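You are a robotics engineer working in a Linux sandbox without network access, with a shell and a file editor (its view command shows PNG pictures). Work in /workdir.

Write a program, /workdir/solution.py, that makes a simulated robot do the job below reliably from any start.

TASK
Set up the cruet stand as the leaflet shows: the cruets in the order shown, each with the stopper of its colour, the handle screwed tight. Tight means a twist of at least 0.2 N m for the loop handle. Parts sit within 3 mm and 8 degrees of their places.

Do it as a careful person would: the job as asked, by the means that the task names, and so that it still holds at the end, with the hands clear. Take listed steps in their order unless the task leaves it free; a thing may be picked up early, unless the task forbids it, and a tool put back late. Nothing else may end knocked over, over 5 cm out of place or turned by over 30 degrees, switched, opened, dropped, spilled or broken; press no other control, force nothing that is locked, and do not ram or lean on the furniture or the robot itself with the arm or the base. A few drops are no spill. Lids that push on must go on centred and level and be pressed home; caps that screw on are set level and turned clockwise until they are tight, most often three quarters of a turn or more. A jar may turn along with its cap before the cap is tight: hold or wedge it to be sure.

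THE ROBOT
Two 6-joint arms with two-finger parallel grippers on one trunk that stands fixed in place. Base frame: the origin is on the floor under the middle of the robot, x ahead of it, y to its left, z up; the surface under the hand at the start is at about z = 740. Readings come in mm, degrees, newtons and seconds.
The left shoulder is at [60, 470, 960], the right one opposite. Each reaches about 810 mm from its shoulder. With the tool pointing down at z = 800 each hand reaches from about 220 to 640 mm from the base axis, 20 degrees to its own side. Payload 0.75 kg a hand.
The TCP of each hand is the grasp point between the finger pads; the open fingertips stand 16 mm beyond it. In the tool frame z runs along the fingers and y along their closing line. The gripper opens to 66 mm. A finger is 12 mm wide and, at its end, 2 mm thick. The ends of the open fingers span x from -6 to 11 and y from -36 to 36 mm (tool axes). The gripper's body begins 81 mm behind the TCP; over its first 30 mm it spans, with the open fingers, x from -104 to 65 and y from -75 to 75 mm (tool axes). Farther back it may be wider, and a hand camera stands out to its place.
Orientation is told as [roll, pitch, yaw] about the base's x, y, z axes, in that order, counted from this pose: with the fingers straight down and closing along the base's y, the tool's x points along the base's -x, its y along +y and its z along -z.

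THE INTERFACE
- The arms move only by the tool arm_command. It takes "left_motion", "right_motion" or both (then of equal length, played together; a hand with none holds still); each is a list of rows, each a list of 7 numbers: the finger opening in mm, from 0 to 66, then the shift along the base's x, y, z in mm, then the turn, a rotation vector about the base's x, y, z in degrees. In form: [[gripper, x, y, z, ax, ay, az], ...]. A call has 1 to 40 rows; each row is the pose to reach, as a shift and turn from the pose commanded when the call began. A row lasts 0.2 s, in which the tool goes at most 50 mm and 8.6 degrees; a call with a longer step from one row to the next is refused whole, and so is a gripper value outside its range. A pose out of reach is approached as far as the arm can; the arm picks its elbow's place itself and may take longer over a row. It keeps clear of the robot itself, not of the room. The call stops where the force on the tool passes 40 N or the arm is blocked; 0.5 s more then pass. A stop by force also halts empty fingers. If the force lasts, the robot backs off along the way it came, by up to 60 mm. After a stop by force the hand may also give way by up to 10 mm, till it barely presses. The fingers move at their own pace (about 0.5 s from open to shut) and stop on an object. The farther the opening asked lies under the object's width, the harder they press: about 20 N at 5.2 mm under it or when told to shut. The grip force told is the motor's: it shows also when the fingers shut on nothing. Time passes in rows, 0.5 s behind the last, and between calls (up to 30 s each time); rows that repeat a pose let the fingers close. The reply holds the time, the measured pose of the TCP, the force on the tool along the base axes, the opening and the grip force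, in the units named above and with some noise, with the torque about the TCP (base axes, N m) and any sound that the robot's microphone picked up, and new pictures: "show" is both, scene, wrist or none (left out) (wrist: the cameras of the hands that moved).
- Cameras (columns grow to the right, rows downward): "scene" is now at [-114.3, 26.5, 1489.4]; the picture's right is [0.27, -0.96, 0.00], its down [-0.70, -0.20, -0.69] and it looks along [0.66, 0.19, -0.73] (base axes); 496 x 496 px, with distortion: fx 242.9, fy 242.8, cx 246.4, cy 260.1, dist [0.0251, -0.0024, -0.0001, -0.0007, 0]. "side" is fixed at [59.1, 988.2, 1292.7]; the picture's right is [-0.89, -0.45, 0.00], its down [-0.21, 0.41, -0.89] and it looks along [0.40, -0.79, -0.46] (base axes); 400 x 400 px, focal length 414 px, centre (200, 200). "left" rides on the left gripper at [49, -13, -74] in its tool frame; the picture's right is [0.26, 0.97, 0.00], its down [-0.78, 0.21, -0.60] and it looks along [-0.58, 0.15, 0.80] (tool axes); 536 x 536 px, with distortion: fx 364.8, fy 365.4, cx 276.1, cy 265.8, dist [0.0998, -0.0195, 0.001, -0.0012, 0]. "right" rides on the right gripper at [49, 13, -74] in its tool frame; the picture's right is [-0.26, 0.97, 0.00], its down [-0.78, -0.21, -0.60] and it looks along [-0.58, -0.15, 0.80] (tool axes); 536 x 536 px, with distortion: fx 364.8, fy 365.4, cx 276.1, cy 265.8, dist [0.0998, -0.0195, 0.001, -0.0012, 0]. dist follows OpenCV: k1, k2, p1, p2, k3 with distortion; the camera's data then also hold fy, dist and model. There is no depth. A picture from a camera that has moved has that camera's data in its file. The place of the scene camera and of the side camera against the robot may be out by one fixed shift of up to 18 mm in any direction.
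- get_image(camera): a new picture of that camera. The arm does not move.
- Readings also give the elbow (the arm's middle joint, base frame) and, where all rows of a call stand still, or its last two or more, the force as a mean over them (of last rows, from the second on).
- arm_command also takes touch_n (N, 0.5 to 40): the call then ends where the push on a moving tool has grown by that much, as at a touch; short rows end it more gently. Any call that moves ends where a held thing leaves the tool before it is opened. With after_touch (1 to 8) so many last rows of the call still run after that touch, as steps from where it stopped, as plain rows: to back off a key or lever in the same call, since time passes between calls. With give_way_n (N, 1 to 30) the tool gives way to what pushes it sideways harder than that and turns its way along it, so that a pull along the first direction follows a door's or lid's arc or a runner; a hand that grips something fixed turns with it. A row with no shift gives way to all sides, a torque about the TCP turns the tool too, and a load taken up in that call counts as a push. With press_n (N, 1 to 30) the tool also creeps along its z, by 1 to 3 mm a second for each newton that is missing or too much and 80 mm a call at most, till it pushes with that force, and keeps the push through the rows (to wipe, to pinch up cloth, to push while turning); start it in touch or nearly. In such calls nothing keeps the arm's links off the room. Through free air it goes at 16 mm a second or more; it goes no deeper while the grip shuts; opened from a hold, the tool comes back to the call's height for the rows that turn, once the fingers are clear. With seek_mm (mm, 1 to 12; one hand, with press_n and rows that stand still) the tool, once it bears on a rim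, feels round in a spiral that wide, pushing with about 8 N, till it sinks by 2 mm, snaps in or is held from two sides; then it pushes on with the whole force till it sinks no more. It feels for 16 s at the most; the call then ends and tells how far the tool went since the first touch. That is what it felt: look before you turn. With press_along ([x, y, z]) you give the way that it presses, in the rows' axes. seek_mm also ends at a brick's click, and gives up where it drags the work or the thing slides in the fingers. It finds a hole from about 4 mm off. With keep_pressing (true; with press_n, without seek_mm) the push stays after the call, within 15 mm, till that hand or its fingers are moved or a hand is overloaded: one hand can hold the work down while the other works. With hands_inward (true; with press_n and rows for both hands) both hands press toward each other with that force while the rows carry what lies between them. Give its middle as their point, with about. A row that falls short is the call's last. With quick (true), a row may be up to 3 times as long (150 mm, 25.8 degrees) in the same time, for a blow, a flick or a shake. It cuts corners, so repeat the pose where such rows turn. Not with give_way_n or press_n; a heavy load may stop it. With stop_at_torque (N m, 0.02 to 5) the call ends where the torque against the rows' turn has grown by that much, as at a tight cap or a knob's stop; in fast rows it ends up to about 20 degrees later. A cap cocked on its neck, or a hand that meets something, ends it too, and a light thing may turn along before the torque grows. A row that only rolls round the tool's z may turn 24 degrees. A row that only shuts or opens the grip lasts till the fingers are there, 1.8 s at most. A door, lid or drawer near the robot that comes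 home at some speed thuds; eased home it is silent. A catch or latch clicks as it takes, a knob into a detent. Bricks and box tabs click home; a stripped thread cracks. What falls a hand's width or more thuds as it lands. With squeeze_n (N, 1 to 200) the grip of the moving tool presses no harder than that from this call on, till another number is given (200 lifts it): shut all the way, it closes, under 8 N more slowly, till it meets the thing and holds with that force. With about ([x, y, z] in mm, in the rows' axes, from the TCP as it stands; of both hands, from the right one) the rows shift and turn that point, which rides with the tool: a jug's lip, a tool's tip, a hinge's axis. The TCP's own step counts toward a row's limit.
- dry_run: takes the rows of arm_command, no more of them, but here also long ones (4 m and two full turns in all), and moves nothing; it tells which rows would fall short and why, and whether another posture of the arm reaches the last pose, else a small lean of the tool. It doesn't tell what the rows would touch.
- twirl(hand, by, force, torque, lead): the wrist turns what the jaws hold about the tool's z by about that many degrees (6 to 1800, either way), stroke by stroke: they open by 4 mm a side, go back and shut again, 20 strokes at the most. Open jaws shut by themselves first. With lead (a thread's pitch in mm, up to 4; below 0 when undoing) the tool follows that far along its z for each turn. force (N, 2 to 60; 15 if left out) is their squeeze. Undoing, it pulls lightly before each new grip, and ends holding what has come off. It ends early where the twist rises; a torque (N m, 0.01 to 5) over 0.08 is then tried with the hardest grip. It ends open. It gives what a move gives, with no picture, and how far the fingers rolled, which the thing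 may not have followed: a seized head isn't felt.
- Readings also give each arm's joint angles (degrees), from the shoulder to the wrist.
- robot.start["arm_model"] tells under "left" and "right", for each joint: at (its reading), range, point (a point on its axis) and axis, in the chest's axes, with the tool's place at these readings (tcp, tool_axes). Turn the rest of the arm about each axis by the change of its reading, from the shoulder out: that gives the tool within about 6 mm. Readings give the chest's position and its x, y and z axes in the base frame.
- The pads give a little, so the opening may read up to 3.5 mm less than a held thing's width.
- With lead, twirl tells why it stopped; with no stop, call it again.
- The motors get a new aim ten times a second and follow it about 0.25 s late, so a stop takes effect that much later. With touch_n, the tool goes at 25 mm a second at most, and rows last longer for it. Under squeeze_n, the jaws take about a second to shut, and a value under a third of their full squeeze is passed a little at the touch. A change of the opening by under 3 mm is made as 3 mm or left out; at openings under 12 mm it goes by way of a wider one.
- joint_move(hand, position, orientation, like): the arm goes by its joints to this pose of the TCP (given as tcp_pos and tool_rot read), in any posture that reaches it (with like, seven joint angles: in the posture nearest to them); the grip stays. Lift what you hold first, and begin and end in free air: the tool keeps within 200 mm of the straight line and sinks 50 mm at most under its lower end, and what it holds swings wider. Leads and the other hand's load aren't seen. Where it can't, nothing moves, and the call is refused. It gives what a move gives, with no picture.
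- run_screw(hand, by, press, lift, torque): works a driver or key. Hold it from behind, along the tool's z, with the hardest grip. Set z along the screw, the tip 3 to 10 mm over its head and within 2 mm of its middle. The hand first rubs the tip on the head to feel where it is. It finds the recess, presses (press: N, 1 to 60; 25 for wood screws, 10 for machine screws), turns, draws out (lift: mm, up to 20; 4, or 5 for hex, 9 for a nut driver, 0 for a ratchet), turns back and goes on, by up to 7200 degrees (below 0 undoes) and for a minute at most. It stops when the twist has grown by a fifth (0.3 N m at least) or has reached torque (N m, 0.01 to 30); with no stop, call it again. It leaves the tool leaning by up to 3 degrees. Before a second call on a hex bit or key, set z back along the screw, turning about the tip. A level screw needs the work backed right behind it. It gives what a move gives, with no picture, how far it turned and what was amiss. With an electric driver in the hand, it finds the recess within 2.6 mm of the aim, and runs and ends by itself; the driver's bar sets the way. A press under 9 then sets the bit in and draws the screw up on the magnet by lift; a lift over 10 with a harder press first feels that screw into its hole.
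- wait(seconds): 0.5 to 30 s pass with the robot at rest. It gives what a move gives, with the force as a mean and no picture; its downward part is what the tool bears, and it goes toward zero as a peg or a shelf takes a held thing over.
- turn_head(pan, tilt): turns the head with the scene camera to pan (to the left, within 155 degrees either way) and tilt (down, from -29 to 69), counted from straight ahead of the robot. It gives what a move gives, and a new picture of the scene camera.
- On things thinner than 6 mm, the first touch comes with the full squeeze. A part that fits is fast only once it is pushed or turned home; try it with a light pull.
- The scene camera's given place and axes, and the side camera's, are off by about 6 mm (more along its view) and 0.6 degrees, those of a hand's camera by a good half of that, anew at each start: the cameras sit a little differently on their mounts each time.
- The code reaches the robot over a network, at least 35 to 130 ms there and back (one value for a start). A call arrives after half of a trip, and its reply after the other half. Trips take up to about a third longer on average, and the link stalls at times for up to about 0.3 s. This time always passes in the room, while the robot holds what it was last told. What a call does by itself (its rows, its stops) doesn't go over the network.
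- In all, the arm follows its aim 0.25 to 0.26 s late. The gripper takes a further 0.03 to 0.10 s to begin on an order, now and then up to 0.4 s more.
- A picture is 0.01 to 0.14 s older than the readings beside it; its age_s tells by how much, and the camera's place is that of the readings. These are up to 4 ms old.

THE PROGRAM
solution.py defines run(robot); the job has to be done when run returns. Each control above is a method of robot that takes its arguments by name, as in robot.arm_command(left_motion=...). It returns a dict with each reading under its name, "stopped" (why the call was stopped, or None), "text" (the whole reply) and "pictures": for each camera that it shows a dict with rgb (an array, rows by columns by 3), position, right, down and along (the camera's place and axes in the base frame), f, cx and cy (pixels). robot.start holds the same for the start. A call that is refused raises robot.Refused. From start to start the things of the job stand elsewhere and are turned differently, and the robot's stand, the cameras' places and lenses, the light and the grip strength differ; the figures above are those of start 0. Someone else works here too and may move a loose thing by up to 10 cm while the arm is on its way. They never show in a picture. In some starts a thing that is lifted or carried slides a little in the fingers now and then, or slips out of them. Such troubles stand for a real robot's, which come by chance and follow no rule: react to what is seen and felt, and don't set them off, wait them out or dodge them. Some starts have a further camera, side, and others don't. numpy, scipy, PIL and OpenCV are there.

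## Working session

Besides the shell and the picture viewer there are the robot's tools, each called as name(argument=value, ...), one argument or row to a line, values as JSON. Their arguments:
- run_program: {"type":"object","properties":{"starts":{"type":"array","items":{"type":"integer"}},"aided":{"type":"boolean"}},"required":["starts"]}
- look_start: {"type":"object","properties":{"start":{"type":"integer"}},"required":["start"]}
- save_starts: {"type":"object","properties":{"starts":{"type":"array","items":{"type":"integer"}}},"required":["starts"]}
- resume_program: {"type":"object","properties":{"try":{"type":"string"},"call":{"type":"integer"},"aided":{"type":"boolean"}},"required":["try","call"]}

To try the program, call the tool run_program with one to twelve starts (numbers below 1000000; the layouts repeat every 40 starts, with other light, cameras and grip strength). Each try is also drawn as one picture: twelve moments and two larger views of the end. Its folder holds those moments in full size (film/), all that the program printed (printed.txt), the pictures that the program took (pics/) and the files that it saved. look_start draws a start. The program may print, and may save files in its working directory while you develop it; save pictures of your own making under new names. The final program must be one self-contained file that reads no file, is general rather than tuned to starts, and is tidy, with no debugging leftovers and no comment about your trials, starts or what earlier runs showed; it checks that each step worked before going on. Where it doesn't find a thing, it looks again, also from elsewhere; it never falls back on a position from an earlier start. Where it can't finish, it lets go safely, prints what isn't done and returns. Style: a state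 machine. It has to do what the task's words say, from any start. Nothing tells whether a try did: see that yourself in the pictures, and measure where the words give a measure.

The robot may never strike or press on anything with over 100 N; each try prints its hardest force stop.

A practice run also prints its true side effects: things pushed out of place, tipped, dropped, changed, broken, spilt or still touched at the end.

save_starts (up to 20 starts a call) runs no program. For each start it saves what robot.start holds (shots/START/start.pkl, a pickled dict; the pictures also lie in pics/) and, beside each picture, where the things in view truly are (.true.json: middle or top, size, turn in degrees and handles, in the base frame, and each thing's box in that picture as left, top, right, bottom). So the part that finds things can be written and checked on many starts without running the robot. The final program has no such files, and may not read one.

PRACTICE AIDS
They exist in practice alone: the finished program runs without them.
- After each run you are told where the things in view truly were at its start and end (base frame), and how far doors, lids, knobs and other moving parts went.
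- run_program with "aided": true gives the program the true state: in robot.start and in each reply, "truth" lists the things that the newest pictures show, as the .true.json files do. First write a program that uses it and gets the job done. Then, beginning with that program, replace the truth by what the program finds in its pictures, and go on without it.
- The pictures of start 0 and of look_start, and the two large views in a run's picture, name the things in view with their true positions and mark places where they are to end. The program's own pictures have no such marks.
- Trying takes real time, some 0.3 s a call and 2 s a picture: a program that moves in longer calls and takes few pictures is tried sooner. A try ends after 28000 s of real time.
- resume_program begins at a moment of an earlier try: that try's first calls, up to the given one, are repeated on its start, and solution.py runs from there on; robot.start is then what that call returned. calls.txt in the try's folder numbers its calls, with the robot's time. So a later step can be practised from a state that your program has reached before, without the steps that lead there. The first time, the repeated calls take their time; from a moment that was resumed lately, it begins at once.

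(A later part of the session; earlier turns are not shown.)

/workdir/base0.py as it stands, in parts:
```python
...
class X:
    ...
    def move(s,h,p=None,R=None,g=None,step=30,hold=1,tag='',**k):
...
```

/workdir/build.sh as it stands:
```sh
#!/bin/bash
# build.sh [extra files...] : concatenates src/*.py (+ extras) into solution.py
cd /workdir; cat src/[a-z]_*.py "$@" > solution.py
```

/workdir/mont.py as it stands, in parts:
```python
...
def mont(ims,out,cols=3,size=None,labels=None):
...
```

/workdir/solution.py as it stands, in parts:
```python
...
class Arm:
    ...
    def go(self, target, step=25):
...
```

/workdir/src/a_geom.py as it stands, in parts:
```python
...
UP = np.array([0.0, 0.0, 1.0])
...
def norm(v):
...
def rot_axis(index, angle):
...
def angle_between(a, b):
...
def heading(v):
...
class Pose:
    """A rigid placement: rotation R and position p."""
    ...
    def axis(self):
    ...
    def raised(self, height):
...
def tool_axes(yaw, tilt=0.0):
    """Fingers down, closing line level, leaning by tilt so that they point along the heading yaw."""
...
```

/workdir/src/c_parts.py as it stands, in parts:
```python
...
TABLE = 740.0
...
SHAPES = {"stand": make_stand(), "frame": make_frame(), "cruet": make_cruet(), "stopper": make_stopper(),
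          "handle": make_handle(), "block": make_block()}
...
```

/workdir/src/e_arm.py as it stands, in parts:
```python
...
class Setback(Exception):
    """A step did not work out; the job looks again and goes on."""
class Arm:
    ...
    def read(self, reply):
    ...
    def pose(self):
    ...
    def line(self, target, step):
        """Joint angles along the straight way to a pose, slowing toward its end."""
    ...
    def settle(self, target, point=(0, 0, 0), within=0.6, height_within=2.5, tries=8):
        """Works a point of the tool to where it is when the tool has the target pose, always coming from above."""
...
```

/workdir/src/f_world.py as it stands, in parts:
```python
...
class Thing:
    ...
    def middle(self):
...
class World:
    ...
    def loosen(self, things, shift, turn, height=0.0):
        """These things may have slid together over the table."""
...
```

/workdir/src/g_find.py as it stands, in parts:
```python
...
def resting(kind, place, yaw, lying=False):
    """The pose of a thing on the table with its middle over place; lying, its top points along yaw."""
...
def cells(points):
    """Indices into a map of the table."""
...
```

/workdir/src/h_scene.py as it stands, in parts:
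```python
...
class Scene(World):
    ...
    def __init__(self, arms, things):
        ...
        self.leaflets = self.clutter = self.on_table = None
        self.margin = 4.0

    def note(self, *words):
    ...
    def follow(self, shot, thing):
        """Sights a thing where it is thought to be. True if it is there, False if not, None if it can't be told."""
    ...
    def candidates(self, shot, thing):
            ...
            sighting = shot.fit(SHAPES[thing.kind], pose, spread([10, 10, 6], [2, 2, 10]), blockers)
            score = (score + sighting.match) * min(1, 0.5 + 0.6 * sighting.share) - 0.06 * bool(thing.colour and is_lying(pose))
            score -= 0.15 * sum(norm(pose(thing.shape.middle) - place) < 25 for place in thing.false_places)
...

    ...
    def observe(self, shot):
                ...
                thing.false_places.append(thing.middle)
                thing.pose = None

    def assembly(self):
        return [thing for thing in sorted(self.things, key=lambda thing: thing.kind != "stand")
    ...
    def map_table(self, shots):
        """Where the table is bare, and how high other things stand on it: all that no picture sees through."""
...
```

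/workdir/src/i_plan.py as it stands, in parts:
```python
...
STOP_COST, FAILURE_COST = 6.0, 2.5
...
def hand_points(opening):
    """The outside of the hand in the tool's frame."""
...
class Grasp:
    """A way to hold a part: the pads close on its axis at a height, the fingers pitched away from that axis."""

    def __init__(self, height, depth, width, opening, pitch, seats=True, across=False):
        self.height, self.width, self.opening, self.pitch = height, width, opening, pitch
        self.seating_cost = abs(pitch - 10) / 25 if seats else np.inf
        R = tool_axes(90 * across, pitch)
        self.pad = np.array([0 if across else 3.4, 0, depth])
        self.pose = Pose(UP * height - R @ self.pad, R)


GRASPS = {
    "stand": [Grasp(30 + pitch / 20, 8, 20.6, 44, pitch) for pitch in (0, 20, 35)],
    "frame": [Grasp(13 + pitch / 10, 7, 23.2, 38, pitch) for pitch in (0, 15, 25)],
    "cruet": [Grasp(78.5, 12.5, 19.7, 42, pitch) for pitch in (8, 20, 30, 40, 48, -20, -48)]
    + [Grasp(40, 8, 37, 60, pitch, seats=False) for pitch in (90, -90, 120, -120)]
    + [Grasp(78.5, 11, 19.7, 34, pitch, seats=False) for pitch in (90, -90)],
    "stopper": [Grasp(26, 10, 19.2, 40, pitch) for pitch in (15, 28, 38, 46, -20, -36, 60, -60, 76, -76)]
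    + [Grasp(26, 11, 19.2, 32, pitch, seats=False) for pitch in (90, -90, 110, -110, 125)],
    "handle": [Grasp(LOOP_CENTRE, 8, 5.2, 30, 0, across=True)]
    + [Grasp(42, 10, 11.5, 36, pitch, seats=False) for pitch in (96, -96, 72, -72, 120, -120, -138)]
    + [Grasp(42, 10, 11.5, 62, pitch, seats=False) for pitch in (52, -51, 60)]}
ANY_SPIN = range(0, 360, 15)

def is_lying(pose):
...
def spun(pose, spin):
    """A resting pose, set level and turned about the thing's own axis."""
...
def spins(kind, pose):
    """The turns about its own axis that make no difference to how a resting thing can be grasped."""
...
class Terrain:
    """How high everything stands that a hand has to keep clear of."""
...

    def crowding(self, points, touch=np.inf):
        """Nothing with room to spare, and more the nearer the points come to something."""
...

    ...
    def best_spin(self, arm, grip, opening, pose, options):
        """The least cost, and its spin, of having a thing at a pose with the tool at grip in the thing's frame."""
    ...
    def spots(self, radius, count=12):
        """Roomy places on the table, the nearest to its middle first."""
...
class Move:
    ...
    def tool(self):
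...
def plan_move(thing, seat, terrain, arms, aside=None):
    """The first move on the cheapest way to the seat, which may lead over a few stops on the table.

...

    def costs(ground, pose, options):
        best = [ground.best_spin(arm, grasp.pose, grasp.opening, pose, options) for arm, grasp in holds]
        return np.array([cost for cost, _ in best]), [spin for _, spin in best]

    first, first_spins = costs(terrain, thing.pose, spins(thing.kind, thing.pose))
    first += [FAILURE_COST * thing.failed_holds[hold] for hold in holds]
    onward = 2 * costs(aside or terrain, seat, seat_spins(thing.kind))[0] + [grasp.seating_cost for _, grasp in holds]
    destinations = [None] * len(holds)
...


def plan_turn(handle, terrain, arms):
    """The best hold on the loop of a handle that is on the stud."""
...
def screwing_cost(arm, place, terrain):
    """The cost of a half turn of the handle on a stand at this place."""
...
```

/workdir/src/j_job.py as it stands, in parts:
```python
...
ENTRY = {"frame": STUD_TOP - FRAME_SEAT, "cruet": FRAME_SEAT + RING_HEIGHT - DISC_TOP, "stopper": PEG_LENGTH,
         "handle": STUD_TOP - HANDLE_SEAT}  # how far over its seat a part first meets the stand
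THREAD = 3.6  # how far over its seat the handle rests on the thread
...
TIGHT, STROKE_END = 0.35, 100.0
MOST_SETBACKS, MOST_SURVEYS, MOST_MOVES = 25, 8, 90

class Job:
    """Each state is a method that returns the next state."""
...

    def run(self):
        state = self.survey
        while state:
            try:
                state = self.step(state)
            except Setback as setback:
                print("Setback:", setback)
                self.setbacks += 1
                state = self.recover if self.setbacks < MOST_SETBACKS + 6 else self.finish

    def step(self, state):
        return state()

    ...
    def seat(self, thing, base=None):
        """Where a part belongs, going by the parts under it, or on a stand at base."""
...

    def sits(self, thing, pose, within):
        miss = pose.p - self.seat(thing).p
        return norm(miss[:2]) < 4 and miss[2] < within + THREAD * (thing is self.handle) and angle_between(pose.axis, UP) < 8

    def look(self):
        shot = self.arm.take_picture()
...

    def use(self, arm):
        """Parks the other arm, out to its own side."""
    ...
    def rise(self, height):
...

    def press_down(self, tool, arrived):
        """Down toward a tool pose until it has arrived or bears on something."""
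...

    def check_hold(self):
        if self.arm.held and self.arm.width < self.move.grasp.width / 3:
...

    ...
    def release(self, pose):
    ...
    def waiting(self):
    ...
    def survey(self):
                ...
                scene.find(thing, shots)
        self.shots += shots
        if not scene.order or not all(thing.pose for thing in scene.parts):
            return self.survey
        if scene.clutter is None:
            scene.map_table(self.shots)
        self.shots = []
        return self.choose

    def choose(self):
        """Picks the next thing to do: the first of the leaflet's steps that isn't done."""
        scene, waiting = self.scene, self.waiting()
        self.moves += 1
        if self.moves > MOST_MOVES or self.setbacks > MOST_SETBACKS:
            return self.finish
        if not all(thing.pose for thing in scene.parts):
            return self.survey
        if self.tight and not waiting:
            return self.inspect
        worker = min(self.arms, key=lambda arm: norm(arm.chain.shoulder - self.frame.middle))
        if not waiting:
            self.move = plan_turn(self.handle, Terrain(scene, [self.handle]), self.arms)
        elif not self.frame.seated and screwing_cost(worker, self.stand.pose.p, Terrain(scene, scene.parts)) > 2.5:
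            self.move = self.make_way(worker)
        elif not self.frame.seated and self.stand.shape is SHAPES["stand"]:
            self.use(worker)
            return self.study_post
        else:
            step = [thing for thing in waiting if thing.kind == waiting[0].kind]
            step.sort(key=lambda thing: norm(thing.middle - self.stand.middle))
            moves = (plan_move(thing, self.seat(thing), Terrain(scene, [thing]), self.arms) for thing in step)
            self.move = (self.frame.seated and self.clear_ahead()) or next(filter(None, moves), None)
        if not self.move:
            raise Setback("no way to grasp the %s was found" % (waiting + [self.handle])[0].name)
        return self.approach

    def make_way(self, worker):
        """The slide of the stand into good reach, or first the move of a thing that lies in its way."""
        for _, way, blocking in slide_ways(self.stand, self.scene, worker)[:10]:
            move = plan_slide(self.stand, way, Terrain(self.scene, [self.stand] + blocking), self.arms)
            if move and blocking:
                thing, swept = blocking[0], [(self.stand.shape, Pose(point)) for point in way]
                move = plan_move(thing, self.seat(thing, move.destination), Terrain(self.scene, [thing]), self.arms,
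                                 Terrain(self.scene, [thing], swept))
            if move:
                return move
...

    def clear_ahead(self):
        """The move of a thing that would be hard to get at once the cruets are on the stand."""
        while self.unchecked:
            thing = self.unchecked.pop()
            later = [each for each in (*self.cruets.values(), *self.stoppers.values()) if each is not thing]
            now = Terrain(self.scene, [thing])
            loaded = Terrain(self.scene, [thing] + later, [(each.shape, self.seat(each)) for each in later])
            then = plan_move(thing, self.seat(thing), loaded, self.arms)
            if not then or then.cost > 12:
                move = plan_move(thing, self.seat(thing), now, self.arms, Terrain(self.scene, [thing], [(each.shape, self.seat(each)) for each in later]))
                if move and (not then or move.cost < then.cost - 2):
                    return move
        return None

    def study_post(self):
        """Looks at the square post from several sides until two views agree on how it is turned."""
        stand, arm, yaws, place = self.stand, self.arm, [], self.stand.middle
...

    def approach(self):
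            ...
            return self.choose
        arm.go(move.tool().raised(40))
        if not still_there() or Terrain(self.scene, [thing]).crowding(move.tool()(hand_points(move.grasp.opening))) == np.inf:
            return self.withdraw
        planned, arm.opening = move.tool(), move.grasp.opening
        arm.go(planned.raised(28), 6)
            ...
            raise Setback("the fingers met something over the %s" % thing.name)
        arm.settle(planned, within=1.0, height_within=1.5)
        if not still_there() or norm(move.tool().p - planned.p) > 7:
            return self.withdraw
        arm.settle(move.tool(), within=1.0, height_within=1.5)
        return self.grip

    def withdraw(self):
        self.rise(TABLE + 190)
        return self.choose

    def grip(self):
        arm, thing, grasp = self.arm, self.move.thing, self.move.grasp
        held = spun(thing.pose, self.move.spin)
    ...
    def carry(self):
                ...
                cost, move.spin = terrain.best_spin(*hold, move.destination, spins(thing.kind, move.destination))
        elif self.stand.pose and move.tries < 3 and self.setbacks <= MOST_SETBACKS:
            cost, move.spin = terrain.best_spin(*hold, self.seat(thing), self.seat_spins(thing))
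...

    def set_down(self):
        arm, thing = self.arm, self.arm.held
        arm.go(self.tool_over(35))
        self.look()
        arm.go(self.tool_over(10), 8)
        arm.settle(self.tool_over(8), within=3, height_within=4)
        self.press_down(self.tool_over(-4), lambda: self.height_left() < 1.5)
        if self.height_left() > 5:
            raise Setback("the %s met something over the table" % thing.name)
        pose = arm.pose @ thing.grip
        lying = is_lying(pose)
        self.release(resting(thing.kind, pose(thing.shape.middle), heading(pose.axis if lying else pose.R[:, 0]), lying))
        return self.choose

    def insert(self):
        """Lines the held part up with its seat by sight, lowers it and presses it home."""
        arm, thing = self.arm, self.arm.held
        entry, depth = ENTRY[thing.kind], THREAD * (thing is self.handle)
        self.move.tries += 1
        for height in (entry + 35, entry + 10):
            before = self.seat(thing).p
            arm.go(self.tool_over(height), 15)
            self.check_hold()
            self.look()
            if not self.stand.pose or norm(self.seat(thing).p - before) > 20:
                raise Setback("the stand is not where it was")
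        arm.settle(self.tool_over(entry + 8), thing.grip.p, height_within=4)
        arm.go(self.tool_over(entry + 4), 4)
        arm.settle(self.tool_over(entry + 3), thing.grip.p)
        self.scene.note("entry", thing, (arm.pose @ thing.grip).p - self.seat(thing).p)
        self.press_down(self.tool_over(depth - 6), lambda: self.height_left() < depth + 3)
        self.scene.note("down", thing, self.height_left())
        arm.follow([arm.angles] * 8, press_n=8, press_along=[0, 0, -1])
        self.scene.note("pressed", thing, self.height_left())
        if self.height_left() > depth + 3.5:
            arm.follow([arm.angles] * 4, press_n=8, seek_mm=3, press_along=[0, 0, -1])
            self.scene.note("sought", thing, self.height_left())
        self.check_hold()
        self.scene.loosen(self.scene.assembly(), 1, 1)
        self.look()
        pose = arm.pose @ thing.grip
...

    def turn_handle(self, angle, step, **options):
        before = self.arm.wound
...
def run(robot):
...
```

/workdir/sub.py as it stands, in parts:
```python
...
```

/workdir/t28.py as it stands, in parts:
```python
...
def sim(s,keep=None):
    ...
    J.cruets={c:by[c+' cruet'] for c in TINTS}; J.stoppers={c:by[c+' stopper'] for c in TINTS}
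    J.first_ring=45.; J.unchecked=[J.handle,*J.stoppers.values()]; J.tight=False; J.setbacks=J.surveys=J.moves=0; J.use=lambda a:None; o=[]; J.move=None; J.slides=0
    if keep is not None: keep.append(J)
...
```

```bash
cd /workdir && python3 t28.py "[s for s in range(40) if s%3]" | cut -c1-210; cat > t29.py <<'E'
from t28 import *
ims=[]
for s in eval(sys.argv[1]):
    k=[]; sim(s,k); J=k[0]; W=J.scene; H=Terrain(W).heights
    im=cv2.applyColorMap(np.uint8(np.clip(H*1.9,0,255)),cv2.COLORMAP_TURBO); im[~W.on_table&(H==0)]=0
    ims.append(cv2.resize(im[:135,20:290][::-1,::-1],None,fx=2,fy=2,interpolation=0)); t=J.waiting()[0]; T=Terrain(W,[t])
    print(s,W.wall,t.name,t.middle.round(),is_lying(t.pose) and round(heading(t.pose.axis)),'stand',J.stand.pose.p.round())
    print('  ',[(a.side[0],g.pitch,round(c,1)) for a in J.arms for g in GRASPS[t.kind] for c,_ in [T.best_spin(a,g.pose,g.opening,t.pose,spins(t.kind,t.pose))] if c<1e9])
    print('  seat',[(a.side[0],g.pitch,round(c,1)) for a in J.arms for g in GRASPS[t.kind] for c,_ in [T.best_spin(a,g.pose,g.opening,J.seat(t),ANY_SPIN)] if c<1e9 and g.seating_cost<9], len(T.spots(45)))
mont(ims,'v/a.png',2,None,eval(sys.argv[1]))
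E
sed -i '1s/.*/from t28 import *\nimport sys/' t29.py
```

```text
1 STAl20^69/44mm Fl15:89/81 bCl30:57/85 pCl40:58/101 gCr40^57/71 gCl20:75/87 yCr20^107/68 yCl20:75/67 pSl15:93/96 gSl15:86/83 bSr90~58/74 bSl-20:61/72 ySr28^64/66 ySl15:77/66 Hl72^105/75 Hl0:111/62 7s
2 Fl0:126/103 gCl8:73/111 yCl30:59/99 pCr30^81/59 pCl8:107/116 bCr30^109/59 bCl8:107/103 ySl28:72/104 pSl15:52/117 gSl15:62/112 bSr28^65/62 bSl15:71/106 Hl72^71/88 Hl0:85/98 5s
4 STAl0^56/45mm Fl15:93/88 bCl8:106/84 gCl8:89/78 pCl40:57/105 yCr20^95/77 yCl8:77/65 gSr38:72/57 ySl38:54/83 pSr60:120/54 bSr-20^92/75 bSl15:79/89 Hl-51^101/93 Hl0:129/69 6s
5 Fl15^61/109 STAl35^42/179mm Fl15:109/75 bCl8:84/69 yCr30^72/66 yCl20:80/67 pCr8^94/89 pCl20:70/94 gCr40:107/53 bSl15:81/77 gSl28:64/81 pSl15:83/92 ySr15^96/74 ySl15:78/60 Hl-96~92/97 Hl-51^75/93 Hl0:123/55 7s
7 STAl0^52/60mm Fl15:112/90 pCl8:97/97 yCr40^54/70 yCl8:90/68 gCl48:42/93 bCr20^87/60 bCl8:90/81 ySl15:94/76 bSl28:58/90 pSl28:52/102 gSr-36^87/64 gSl15:91/91 STUCK no way to grasp the handle was found 5s
8 Fl0:106/78 Hl72^100/90 gCl8:68/91 pCl20:50/102 yCl8:89/71 bCl40:50/74 ySl15:92/79 pSl28:59/100 gSl38:44/104 bSr15^90/66 bSl15:60/85 Hl0:119/74 4s
10 STAl20^67/59mm Fl15:104/83 pCl8:92/94 gCl8:75/81 bCl40:50/93 yCr40:122/52 gSl28:50/93 pSr15^89/71 pSl15:81/99 bSr15^66/71 bSl15:81/85 ySr46:87/59 Hl-96~127/99 Hl-51^75/92 Hl0:128/68 6s
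11 Fl0:101/92 pCl40:56/110 bCl40:50/104 gCr30:71/63 yCr40:98/56 pSl15:60/112 bSl15:63/102 ySr38:109/60 gSr28:108/61 Hl-51^76/83 Hl0:121/88 2s
13 STAl20^52/105mm Fl15:78/85 gCr30:100/63 pCr40:92/49 bCr40:82/51 yCr30:112/63 gSl15:71/90 pSl15:89/93 bSl15:75/72 ySr28:112/62 Hl52^127/83 Hl0:100/62 2s
14 Fl0:86/88 pCl8:79/104 gCr40:61/58 bCr30^68/70 bCl8:99/102 yCr20^82/65 yCl8:99/84 ySl28:56/91 bSl28:68/109 gSr38:93/56 pSr46:75/53 Hl-51^125/86 Hl0:126/84 4s
16 STAl20^62/90mm Fl0:126/77 gCl8:78/77 pCr48:69/53 bCr20^86/70 bCl20:60/95 yCr20^86/70 yCl20:60/81 gSl15:80/84 bSl28:49/98 pSl15:68/100 ySr15^97/71 ySl15:85/77 Hl52^74/95 Hl0:112/73 5s
17 Fl15^92/68 STAl20^54/90mm Fl15:68/80 gCl20:61/77 bCr30^60/75 bCl20:69/87 yCr8^86/81 yCl20:62/69 pCr48:81/56 bSl15:93/83 pSl15:82/90 gSr38:94/53 ySr15^88/79 ySl15:74/62 Hl52^135/96 Hl0:109/55 6s
19 Fl0:100/77 yCl20:60/82 gCl30:65/92 bCl20:54/93 pCl40:54/106 pSl15:120/101 bSl15:115/94 gSr-36^62/63 gSl15:71/86 ySr-36^84/63 ySl15:71/76 Hl72^77/89 Hl0:120/73 5s
20 Fl15:91/84 gCr20:87/59 yCr40:70/60 bCr48:89/47 pCr30:79/54 bSl15:85/87 ySr38:126/56 pSr38:114/57 gSr28:111/67 Hl120~66/113 Hl-51^105/86 Hl0:123/62 3s
22 Fl0:90/98 Hl72^135/90 pCl30:56/117 bCr48:86/49 gCr20:98/57 yCr30:130/54 bSl15:53/105 gSl15:53/105 ySl15:68/97 pSr38:92/55 Hl0:116/94 2s
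23 Fl0:96/80 Hl72^120/92 bCl20:70/97 gCl8:86/85 yCr20:74/59 pCr30:94/63 pSr28:82/63 ySl15:70/80 bSl28:58/99 gSr15:87/67 Hl0:121/76 2s
25 STAl20^69/75mm Fl15:75/87 bCl20:72/90 gCr30:73/66 yCl30:53/81 pCr40:107/55 pSr38:76/58 bSr46:84/47 ySr38:110/58 gSr28:85/66 Hl-96~118/105 Hl-51^86/104 Hl0:115/69 4s
26 STAl20^61/90mm Fl15:95/89 gCr30:73/63 pCr40:57/49 bCr48:85/47 yCr30:84/53 gSr28:92/60 bSr15^90/76 bSl15:76/82 ySr28:125/52 pSr46:77/56 Hr-96~86/68 Hl-51^81/99 Hl0:113/69 6s
28 Fl15:119/72 gCl8:95/72 yCl40:57/72 bCr20^87/76 bCl8:90/65 pCl48:49/101 bSl15:76/74 pSl46:50/89 gSr46:70/54 ySr-20^100/70 ySl15:86/60 Hl-51^115/94 Hl0:122/55 6s
29 Fl0:113/82 yCl8:80/75 pCl8:112/101 gCl20:52/85 bCl30:54/101 pSl15:99/105 gSl15:101/91 bSr15^92/66 bSl15:60/97 ySl46:49/88 Hl-96~120/120 Hl-51^119/96 Hl0:119/78 5s
31 Fl15:92/77 gCl30:61/87 bCl40:55/80 yCl48:45/69 pCr-48^81/55 pCl8:71/82 gSl15:57/81 ySl15:86/59 bSr38^53/65 bSl15:92/67 pSr-36^89/65 pSl15:92/89 Hl52^127/90 Hl0:96/52 7s
32 STAl20^70/59mm Fl15:75/84 gCl30:62/91 pCl48:48/92 bCr20^72/67 bCl30:60/90 yCr48:108/50 bSl15:98/86 ySr38:44/53 gSr28:66/56 STUCK no way to grasp the pink stopper was found 4s
34 Fl0:113/84 Hl72^106/72 pCl20:61/106 yCl20:73/88 bCl8:55/86 gCr40^65/58 gCl20:69/100 bSl15:63/93 gSl28:54/103 pSl15:89/106 ySl38:58/84 Hl0:114/80 3s
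35 Fl15:102/81 yCl40:56/81 pCr48:71/53 gCl20:61/85 bCr20^106/58 bCl40:51/91 ySr38:61/48 gSl15:88/84 pSl28:49/100 bSl38:50/89 Hl-51^128/91 Hl0:127/64 4s
37 STAl0^53/45mm Fl15:124/84 gCr40:75/57 bCl48:41/83 pCr30^72/68 pCl8:101/94 yCr-48^92/66 yCl8:101/62 bSl15:80/86 ySl15:88/70 pSr15^97/78 pSl15:87/99 gSr38:91/59 Hl-51^131/98 Hl0:119/67 6s
38 STAl20^69/74mm Fl15:108/79 gCl8:76/75 pCr20^75/79 pCl8:88/90 yCr30^82/79 yCl20:94/74 bCr20^118/79 bCl8:88/73 bSl15:94/80 ySl28:59/74 pSr15^65/69 pSl15:86/96 gSr46:120/49 Hl-51^129/93 Hl0:129/61 8s
```

```bash
cd /workdir && python3 t29.py "[6,7,21,32]"
```

```text
6 628.0 handle [535. -28. 749.] 152 stand [416. 114. 740.]
   []
  seat [('l', 0, np.float64(0.7))] 12
7 676 handle [604.  34. 749.] -79 stand [502. 225. 740.]
   []
  seat [('l', 0, np.float64(0.7))] 12
21 676.0 green stopper [ 389. -286.  760.] False stand [442.  90. 740.]
   []
  seat [('l', 15, np.float64(1.3)), ('l', 28, np.float64(1.4)), ('l', 38, np.float64(1.6)), ('l', 46, np.float64(1.8)), ('l', -20, np.float64(1.6)), ('l', -36, np.float64(1.6)), ('l', 60, np.float64(2.2)), ('l', -60, np.float64(1.9)), ('l', 76, np.float64(2.7)), ('l', -76, np.float64(2.1)), ('r', 28, np.float64(1.6)), ('r', 38, np.float64(1.7)), ('r', 46, np.float64(1.9)), ('r', -20, np.float64(3.4)), ('r', -36, np.float64(2.0)), ('r', 60, np.float64(2.3)), ('r', -60, np.float64(2.2)), ('r', 76, np.float64(2.9)), ('r', -76, np.float64(2.6))] 12
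32 676 pink stopper [361. -20. 750.] -121 stand [437. 114. 740.]
   []
  seat [('l', 15, np.float64(1.2)), ('l', 28, np.float64(1.4)), ('l', 38, np.float64(1.7)), ('l', 46, np.float64(1.9)), ('l', -20, np.float64(1.4)), ('l', -36, np.float64(1.6)), ('l', 60, np.float64(2.3)), ('l', -60, np.float64(2.0)), ('l', 76, np.float64(2.9)), ('l', -76, np.float64(2.1)), ('r', 38, np.float64(4.2)), ('r', 46, np.float64(3.3)), ('r', 60, np.float64(3.5)), ('r', -60, np.float64(3.5)), ('r', 76, np.float64(4.2)), ('r', -76, np.float64(3.8))] 12
```

View /workdir/v/a.png

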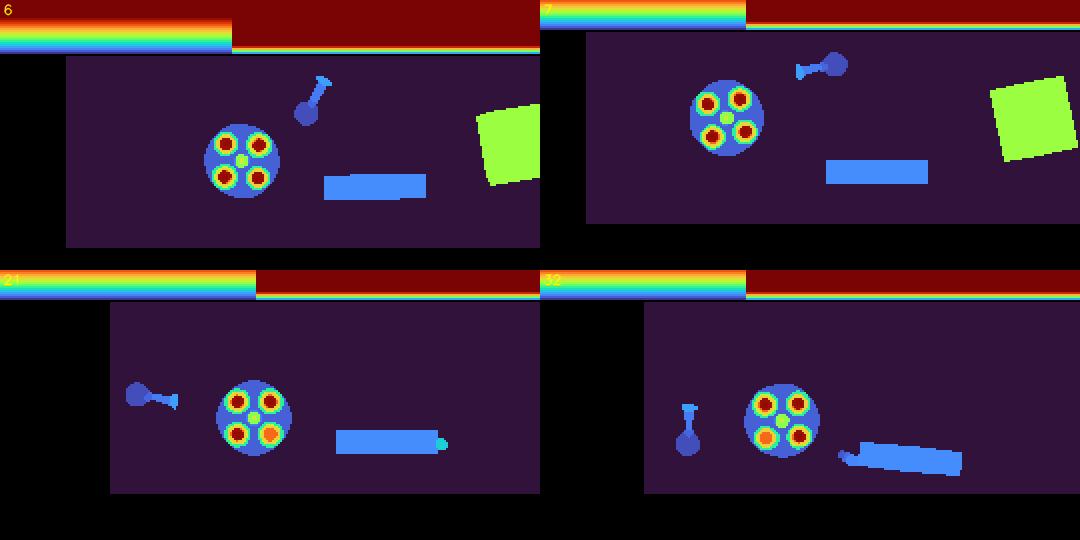

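```bash
cd /workdir && cat > p.py <<'E'
from sub import sub
sub('src/i_plan.py',
('''    """A way to hold a part: the pads close on its axis at a height, the fingers pitched away from that axis."""

    def __init__(self, height, depth, width, opening, pitch, seats=True, across=False):
        self.height, self.width, self.opening, self.pitch = height, width, opening, pitch
        self.seating_cost = abs(pitch - 10) / 25 if seats else np.inf
        R = tool_axes(90 * across, pitch)
        self.pad = np.array([0 if across else 3.4, 0, depth])
        self.pose = Pose(UP * height - R @ self.pad, R)
''','''    """A way to hold a part: the pads close on its axis at a height, the fingers pitched away from that axis.

    Fingers that come askew turn a lying part into line as they close."""

    def __init__(self, height, depth, width, opening, pitch, seats=True, across=False, skew=0):
        self.height, self.width, self.opening, self.pitch, self.skew = height, width, opening, pitch, skew
        self.seating_cost = abs(pitch - 10) / 25 if seats else np.inf
        R = rot_axis(0, skew) @ tool_axes(90 * across, pitch)
        self.pose = Pose(UP * height - R @ [0 if across else 3.4, 0, depth], R)
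'''),
('''for pitch in (90, -90, 110, -110, 125)],''','''for pitch in (90, -90, 110, -110, 125)]
    + [Grasp(9, 13, 10.6, 26, pitch, seats=False) for pitch in (90, -90, 115)],'''),
('''for pitch in (52, -51, 60)]}''','''for pitch in (52, -51, 60)]
    + [Grasp(42, 10, 11.5, 44, pitch, seats=False, skew=skew) for pitch in (55, -55, 130, -130) for skew in (28, -28)]}'''),
('''        best = [ground.best_spin(arm, grasp.pose, grasp.opening, pose, options) for arm, grasp in holds]
''','''        best = [ground.best_spin(arm, grasp.pose, grasp.opening, pose, options)
                if not grasp.skew or (is_lying(pose) and pose is thing.pose) else (np.inf, 0) for arm, grasp in holds]
'''),
('''    first += [FAILURE_COST * thing.failed_holds[hold] for hold in holds]
''','''    first += [FAILURE_COST * (thing.failed_holds[arm, grasp] + bool(grasp.skew)) for arm, grasp in holds]
'''))
E
sed -n '/^def plan_move/,/^def plan_turn/p' src/i_plan.py >/dev/null; python3 - <<'E'
s=open('/workdir/p.py').read()
# skewed holds are put down like their straight twins, so only forbid them on things that stand
s=s.replace("(is_lying(pose) and pose is thing.pose)","is_lying(pose)")
open('/workdir/p.py','w').write(s)
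E
cat >> p.py <<'E'
sub('src/h_scene.py',("        self.margin = 4.0\n","        self.margin, self.lost = 4.0, False\n"),
('''                thing.pose = None

''','''                thing.pose, self.lost = None, True

'''))
s=open('src/j_job.py').read()
def between(a,b,new):
    global s
    i=s.index(a); j=s.index(b,i); s=s[:i]+new+s[j:]
between('    def run(self):','    def step(','''    def run(self):
        state = self.survey
        while state:
            try:
                state = self.step(state)
            except Setback as setback:
                print("Setback:", setback)
                self.blame()
                self.setbacks += 1
                state = self.recover if self.setbacks < MOST_SETBACKS + 6 else self.finish

''')
between('    def look(self):','    def look(self):','''    def blame(self):
        """The present hold has not worked, so others are liked better from now on."""
        if self.move:
            self.move.thing.failed_holds[self.move.arm, self.move.grasp] += 1

''')
between('    def press_down(','    def check_hold','''    def press_down(self, tool, arrived, touches=(10, 12)):
        """Down toward a tool pose until it has arrived or bears on something; friction may feign a touch."""
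        for touch in touches:
            before = self.arm.pose.p[2]
            stopped = self.arm.follow(self.arm.line(tool, 2.5), touch_n=touch)
            self.check_hold()
            if not stopped or arrived() or before - self.arm.pose.p[2] < 1:
                break

''')
between('        self.shots += shots','    def make_way','''        self.shots += shots
        if not scene.order or not all(thing.pose for thing in scene.parts):
            return self.survey
        scene.map_table(self.shots)
        self.shots, scene.lost = [], False
        return self.choose

    def choose(self):
        """Picks the next thing to do: the first of the leaflet's steps that isn't done."""
        scene, self.move = self.scene, None
        self.moves += 1
        if self.moves > MOST_MOVES or self.setbacks > MOST_SETBACKS:
            return self.finish
        if scene.lost or not all(thing.pose for thing in scene.parts):
            return self.survey
        if self.tight and not self.waiting():
            return self.inspect
        worker = min(self.arms, key=lambda arm: norm(arm.chain.shoulder - self.frame.middle))
        if not self.frame.seated:
            worker = self.arms[0]
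        for scene.margin in (4.0, 0.0):
            if not self.frame.seated and screwing_cost(worker, self.stand.pose.p, Terrain(scene, scene.parts)) > 2.5:
                self.move = self.make_way(worker)
            elif not self.frame.seated and self.stand.shape is SHAPES["stand"]:
                self.use(worker)
                return self.study_post
            else:
                self.move = (self.frame.seated and self.clear_ahead()) or self.next_move()
            if self.move:
                return self.approach
        print("No way to go on was found; looking again.")
        return self.survey

    def next_move(self):
        """A move for one of the parts that are due, the nearest to the stand first."""
        waiting = self.waiting()
        if not waiting:
            return plan_turn(self.handle, Terrain(self.scene, [self.handle]), self.arms)
        due = sorted((thing for thing in waiting if thing.kind == waiting[0].kind), key=lambda thing: norm(thing.middle - self.stand.middle))
        moves = (plan_move(thing, self.seat(thing), Terrain(self.scene, [thing]), self.arms) for thing in due)
        return next(filter(None, moves), None)

''')
s=s.replace('''        if not self.frame.seated:
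            worker = self.arms[0]
''','')
between('    def clear_ahead','    def study_post','''    def clear_ahead(self):
        """The move of a thing that would be hard to get at once the cruets and stoppers are on the stand."""
        scene, waiting = self.scene, self.waiting()
        for thing in [thing for thing in self.unchecked if thing in waiting and thing.kind != waiting[0].kind]:
            others = [other for other in waiting if other.colour and other is not thing]
            placed, seat = [(other.shape, self.seat(other)) for other in others], self.seat(thing)
            later = plan_move(thing, seat, Terrain(scene, [thing] + others, placed), self.arms)
            easy = later and later.cost < 14
            now = not easy and plan_move(thing, seat, Terrain(scene, [thing]), self.arms, Terrain(scene, [thing], placed))
            if easy or now:
                self.unchecked.remove(thing)
            if now and (not later or now.cost < later.cost - 2):
                return now
        return None

''')
between('    def withdraw','    def grip','''    def withdraw(self):
        self.blame()
        self.rise(TABLE + 190)
        return self.choose

''')
s=s.replace('''        arm.go(move.tool().raised(40))
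        if not still_there() or Terrain(self.scene, [thing]).crowding(move.tool()(hand_points(move.grasp.opening))) == np.inf:
            return self.withdraw
''','''        arm.go(move.tool().raised(40))
        if not still_there() or Terrain(self.scene, [thing]).strikes(move.tool()(hand_points(move.grasp.opening))):
            return self.withdraw
''')
s=s.replace('''        arm.settle(move.tool(), within=1.0, height_within=1.5)
        return self.grip
''','''        arm.settle(move.tool(), within=1.2, height_within=1.8)
        return self.grip if norm(move.tool().p - arm.pose.p) < 3.5 else self.withdraw
''').replace("        arm.settle(planned, within=1.0, height_within=1.5)\n","        arm.settle(planned, within=2, height_within=3)\n")
between('    def set_down','    def turn_handle','''    def set_down(self):
        arm, thing = self.arm, self.arm.held
        self.move.tries += 1
        arm.go(self.tool_over(35))
        self.look()
        arm.go(self.tool_over(10), 8)
        arm.settle(self.tool_over(8), within=3, height_within=4)
        self.press_down(self.tool_over(-4), lambda: self.height_left() < 1.5)
        if self.height_left() > 5 and self.move.tries < MOST_TRIES + 2:
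            self.move.tries, self.move.destination = max(self.move.tries, MOST_TRIES), None
            raise Setback("the %s met something over the table" % thing.name)
        pose = arm.pose @ thing.grip
        lying = is_lying(pose)
        self.release(resting(thing.kind, pose(thing.shape.middle), heading(pose.axis if lying else pose.R[:, 0]), lying))
        return self.choose

    def insert(self):
        """Lines the held part up with its seat by sight and lowers it until it is home."""
        arm, thing = self.arm, self.arm.held
        entry, depth = ENTRY[thing.kind], THREAD * (thing is self.handle)
        self.move.tries += 1
        for height in (entry + 35, entry + 10):
            before = self.seat(thing).p
            arm.go(self.tool_over(height), 15)
            self.check_hold()
            shot = self.look()
            if not self.stand.pose or norm(self.seat(thing).p - before) > 20:
                raise Setback("the stand is not where it was")
        if not shot.verdicts[thing]:
            self.move.tries = MOST_TRIES
            raise Setback("the %s can't be made out in the fingers" % thing.name)
        arm.settle(self.tool_over(entry + 8), thing.grip.p, within=1.2, height_within=4)
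        arm.settle(self.tool_over(entry + 3), thing.grip.p, height_within=2)
        self.scene.note("entry", thing, (arm.pose @ thing.grip).p - self.seat(thing).p)
        self.press_down(self.tool_over(depth - 6), lambda: self.height_left() < depth + 2.5, (8,) if depth else (10, 12))
        self.scene.note("down", thing, (arm.pose @ thing.grip).p - self.seat(thing).p)
        self.scene.loosen(self.scene.assembly(), 1, 1)
        self.look()
        pose = arm.pose @ thing.grip
        self.scene.note("in", thing, pose.p - self.seat(thing).p, angle_between(pose.axis, UP))
        if not self.sits(thing, pose, 3, 9):
            raise Setback("the %s did not go home" % thing.name)
        thing.seated = True
        if thing is self.handle:
            self.turned = 0.0
            return self.screw
        self.release(spun(Pose(self.seat(thing).p, pose.R), 0))
        thing.seated = bool(thing.pose) and self.sits(thing, thing.pose, 2.5)
        if thing is self.frame and thing.seated:
            self.first_ring = heading(self.seat(self.cruets[self.scene.order[0]]).p - thing.pose.p)
        return self.choose

''')
s=s.replace('''    def sits(self, thing, pose, within):
        miss = pose.p - self.seat(thing).p
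        return norm(miss[:2]) < 4 and miss[2] < within +''','''    def sits(self, thing, pose, above, beside=4):
        miss = pose.p - self.seat(thing).p
        return norm(miss[:2]) < beside and miss[2] < above +''')
s=s.replace("move.tries < 3 and","move.tries < MOST_TRIES and").replace("MOST_SETBACKS, MOST_SURVEYS, MOST_MOVES = 25, 8, 90","MOST_TRIES, MOST_SETBACKS, MOST_SURVEYS, MOST_MOVES = 4, 25, 9, 90")
open('src/j_job.py','w').write(s)
sub('src/i_plan.py',('''    def crowding(self''','''    def strikes(self, points):
        heights = self.heights[cells(points)]
        return (points[:, 2] < TABLE + heights - 3)[heights > 0].sum() > 2

    def crowding(self'''))
E
python3 p.py && sed -i 's/J.slides=0/J.slides=0; W.lost=False/' t28.py && time python3 t28.py "[6,7,21,32,1,5,27,33]" | cut -c1-220
```

```text
6 Fl15:112/88 bCl8:105/83 gCl20:71/92 yCl30:50/84 pCr40:84/51 ySl15:87/76 bSl-76:50/74 pSl15:78/102 gSr28:101/60 Hr-55~51/82 Hl-51^101/81 Hl0:121/73 12s
7 STAl0^52/60mm Fl15:112/90 pCl8:97/97 yCr40^54/70 yCl8:90/68 gCl48:42/93 bCr20^87/60 bCl8:90/81 ySl15:94/76 bSl28:58/90 pSl28:52/102 gSr-36^87/64 gSl15:91/91 Hl130~46/129 Hl52^114/91 Hl0:99/72 13s
21 STAl20^72/45mm Fl15:85/78 Hl-96~107/92 bCl40:58/90 gCr30:88/63 yCr48:58/57 pCr40:103/55 bSl15:79/79 pSl15:64/94 ySr38:72/61 gSr28:105/63 Hl-51^94/95 Hl0:114/59 4s
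32 STAl20^70/59mm Fl15:75/84 gCl30:62/91 pCl48:48/92 bCr20^72/67 bCl30:60/90 yCr48:108/50 bSl15:98/86 ySr38:44/53 gSr28:66/56 STUCK survey 5s
1 STAl20^69/44mm Fl15:89/81 bCl30:57/85 pCl40:58/101 gCr40^57/71 gCl20:75/87 yCr20^107/68 yCl20:75/67 pSl15:93/96 gSl15:86/83 bSr90~58/74 bSl-20:61/72 ySr28^64/66 ySl15:77/66 Hl72^105/75 Hl0:111/62 8s
5 Fl15^61/109 STAl35^42/179mm Fl15:109/75 bCl8:84/69 yCr30^72/66 yCl20:80/67 pCr8^94/89 pCl20:70/94 gCr40:107/53 bSl15:81/77 gSl28:64/81 pSl15:83/92 ySr15^96/74 ySl15:78/60 Hl-96~92/97 Hl-51^75/93 Hl0:123/55 9s
27 Hl72^45/85 STAl35^58/135mm Fl15:94/78 gCl8:67/74 pCl20:55/94 yCr20^69/84 yCl20:84/73 bCr8^100/76 bCl8:76/72 pSl-20:74/81 ySl46:50/76 bSr-20^115/74 bSl15:78/80 gSr38:108/54 Hl0:107/60 9s
33 STAl20^49/105mm Fl15:79/78 gCr30:77/52 bCl20:60/83 yCr48:74/52 pCr40^80/53 pCl8:108/89 gSl15:87/80 bSl28:67/87 ySr46:87/54 pSr28^65/89 pSl15:70/95 Hl96~103/103 Hl-51^82/97 Hl0:111/60 9s
real	0m36.527s
user	1m9.038s
sys	0m0.103s
```

```bash
cd /workdir && cat > p.py <<'E'
from t28 import *
k=[]; print(sim(32,k)); J=k[0]; W=J.scene; t=J.stoppers['pink']
for mg in (4,0):
  W.margin=mg
  for name,T in (('all',Terrain(W,[t])),('block only',Terrain(W,W.parts)),('no block',Terrain(W,[t,J.block])),('none',Terrain(W,W.things))):
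    print(mg,name,[(a.side[0],g.height,g.pitch,round(float(c),1)) for a in J.arms for g in GRASPS[t.kind] for c,_ in [T.best_spin(a,g.pose,g.opening,t.pose,spins(t.kind,t.pose))] if c<1e9])
print(J.block.pose.p, t.pose.p, t.pose([0,0,39]))
E
python3 p.py
```

```text
No way to go on was found; looking again.
(32, 'STAl20^70/59mm Fl15:75/84 gCl30:62/91 pCl48:48/92 bCr20^72/67 bCl30:60/90 yCr48:108/50 bSl15:98/86 ySr38:44/53 gSr28:66/56 STUCK survey', '4s')
4 all []
4 block only [('l', 9, 90, 1.1), ('l', 9, -90, 1.2), ('l', 9, 115, 0.7)]
4 no block [('l', 26, 76, 2.3), ('r', 26, -60, 0.5)]
4 none [('l', 26, 76, 2.3), ('l', 26, -76, 2.2), ('l', 26, 90, 0.8), ('l', 26, -90, 0.9), ('l', 26, 110, 0.7), ('l', 26, -110, 0.6), ('l', 26, 125, 1.0), ('l', 9, 90, 0.6), ('l', 9, -90, 0.8), ('l', 9, 115, 0.7), ('r', 26, -60, 0.5), ('r', 26, -76, 0.4)]
0 all []
0 block only [('l', 9, 90, 1.1), ('l', 9, -90, 1.2), ('l', 9, 115, 0.7)]
0 no block [('l', 26, 76, 2.3), ('r', 26, -60, 0.5)]
0 none [('l', 26, 76, 2.3), ('l', 26, -76, 2.2), ('l', 26, 90, 0.8), ('l', 26, -90, 0.9), ('l', 26, 110, 0.7), ('l', 26, -110, 0.6), ('l', 26, 125, 1.0), ('l', 9, 90, 0.6), ('l', 9, -90, 0.8), ('l', 9, 115, 0.7), ('r', 26, -60, 0.5), ('r', 26, -76, 0.4)]
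[ 360. -143.  740.] [370.99  -3.37 744.9 ] [351.5  -35.8  754.33]
```

```bash
cd /workdir && cat > p.py <<'E'
from t28 import *
orig=Job.clear_ahead
def ca(J):
    W=J.scene; t=J.stoppers['pink']; T=Terrain(W,[t])
    f=lambda T:[(a.side[0],g.height,g.pitch,round(float(c),1)) for a in J.arms for g in GRASPS[t.kind] for c,_ in [T.best_spin(a,g.pose,g.opening,t.pose,spins(t.kind,t.pose))] if c<1e9]
    print(W.margin,t in J.unchecked,f(T),[(o.name,o.middle[:2].round()) for o in W.parts if f(Terrain(W,[t,o])) and o is not t and not f(T)]); return orig(J)
Job.clear_ahead=ca
print(sim(32))
E
python3 p.py
```

```text
4.0 True [] [('green cruet', array([459., -32.]))]
4.0 True [] [('green cruet', array([405.,  79.]))]
4.0 True [] [('green cruet', array([405.,  79.]))]
4.0 True [] [('green cruet', array([405.,  79.]))]
4.0 True [] [('green cruet', array([405.,  79.]))]
4.0 True [] [('green cruet', array([405.,  79.]))]
4.0 True [] [('green cruet', array([405.,  79.]))]
4.0 True [] [('green cruet', array([405.,  79.]))]
4.0 True [] []
0.0 True [] []
No way to go on was found; looking again.
(32, 'STAl20^70/59mm Fl15:75/84 gCl30:62/91 pCl48:48/92 bCr20^72/67 bCl30:60/90 yCr48:108/50 bSl15:98/86 ySr38:44/53 gSr28:66/56 STUCK survey', '6s')
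```

```bash
cd /workdir && cat > p.py <<'E'
from sub import sub
sub('src/j_job.py',
('''        return next(filter(None, moves), None)

''','''        return next(filter(None, moves), None) or self.free_up(due[0])

    def put_aside(self, thing, bodies, base=None):
        """The move of a thing to a stop that is clear of these (shape, pose) pairs."""
        now, later = Terrain(self.scene, [thing]), Terrain(self.scene, [thing], bodies)
        return plan_move(thing, self.seat(thing, base), now, self.arms, later)

    def free_up(self, thing):
        """The move of a loose neighbour that keeps the hands from a thing."""
        for other in sorted(self.waiting(), key=lambda other: norm(other.middle - thing.middle))[1:4]:
            if plan_move(thing, self.seat(thing), Terrain(self.scene, [thing, other]), self.arms):
                move = self.put_aside(other, [(self.stand.shape, Pose([*thing.middle[:2], TABLE]))])
                if move:
                    return move
        return None

'''),
('''                thing, swept = blocking[0], [(self.stand.shape, Pose(point)) for point in way]
                move = plan_move(thing, self.seat(thing, move.destination), Terrain(self.scene, [thing]), self.arms,
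                                 Terrain(self.scene, [thing], swept))
''','''                move = self.put_aside(blocking[0], [(self.stand.shape, Pose(point)) for point in way], move.destination)
'''),
('''            placed, seat = [(other.shape, self.seat(other)) for other in others], self.seat(thing)
            later = plan_move(thing, seat, Terrain(scene, [thing] + others, placed), self.arms)
            easy = later and later.cost < 14
            now = not easy and plan_move(thing, seat, Terrain(scene, [thing]), self.arms, Terrain(scene, [thing], placed))
            if easy or now:
                self.unchecked.remove(thing)
            if now and (not later or now.cost < later.cost - 2):
                return now
''','''            placed = [(other.shape, self.seat(other)) for other in others]
            later = plan_move(thing, self.seat(thing), Terrain(scene, [thing] + others, placed), self.arms)
            now = None if later and later.cost < 14 else self.put_aside(thing, placed)
            if later or now:
                self.unchecked.remove(thing)
            move = now if not later or (now and now.cost < later.cost - 2) else None
            if move or (not later and (move := self.free_up(thing))):
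                return move
'''))
E
python3 p.py && time python3 t28.py "[32,6,7,21]" | cut -c1-220; ./build.sh dev.py
```

```text
32 STAl20^70/59mm Fl15:75/84 gCl30^62/92 pSl-90~61/113 gCl8:82/79 pCl48:48/92 bCr20^72/78 bCl8:75/79 yCr48:108/50 bSl15:98/86 pSl-20:89/85 ySr38:44/53 gSr28:66/56 Hl52^136/98 Hl0:112/67 8s
6 Fl15:112/88 bCl8:105/83 gCl20:71/92 yCl30:50/84 pCr40:84/51 ySl15:87/76 bSl-76:50/74 pSl15:78/102 gSr28:101/60 Hr-55~51/82 Hl-51^101/81 Hl0:121/73 6s
7 STAl0^52/60mm Fl15:112/90 pCl8:97/97 yCr40^54/70 yCl8:90/68 gCl48:42/93 bCr20^87/60 bCl8:90/81 ySl15:94/76 bSl28:58/90 pSl28:52/102 gSr-36^87/64 gSl15:91/91 Hl130~46/129 Hl52^114/91 Hl0:99/72 7s
21 STAl20^72/45mm Fl15:85/78 Hl-96~107/92 bCl40:58/90 gCr30:88/63 yCr48:58/57 pCr40:103/55 bSl15:79/79 pSl15:64/94 ySr38:72/61 gSr28:105/63 Hl-51^94/95 Hl0:114/59 5s
real	0m13.149s
user	0m25.519s
sys	0m0.068s
```

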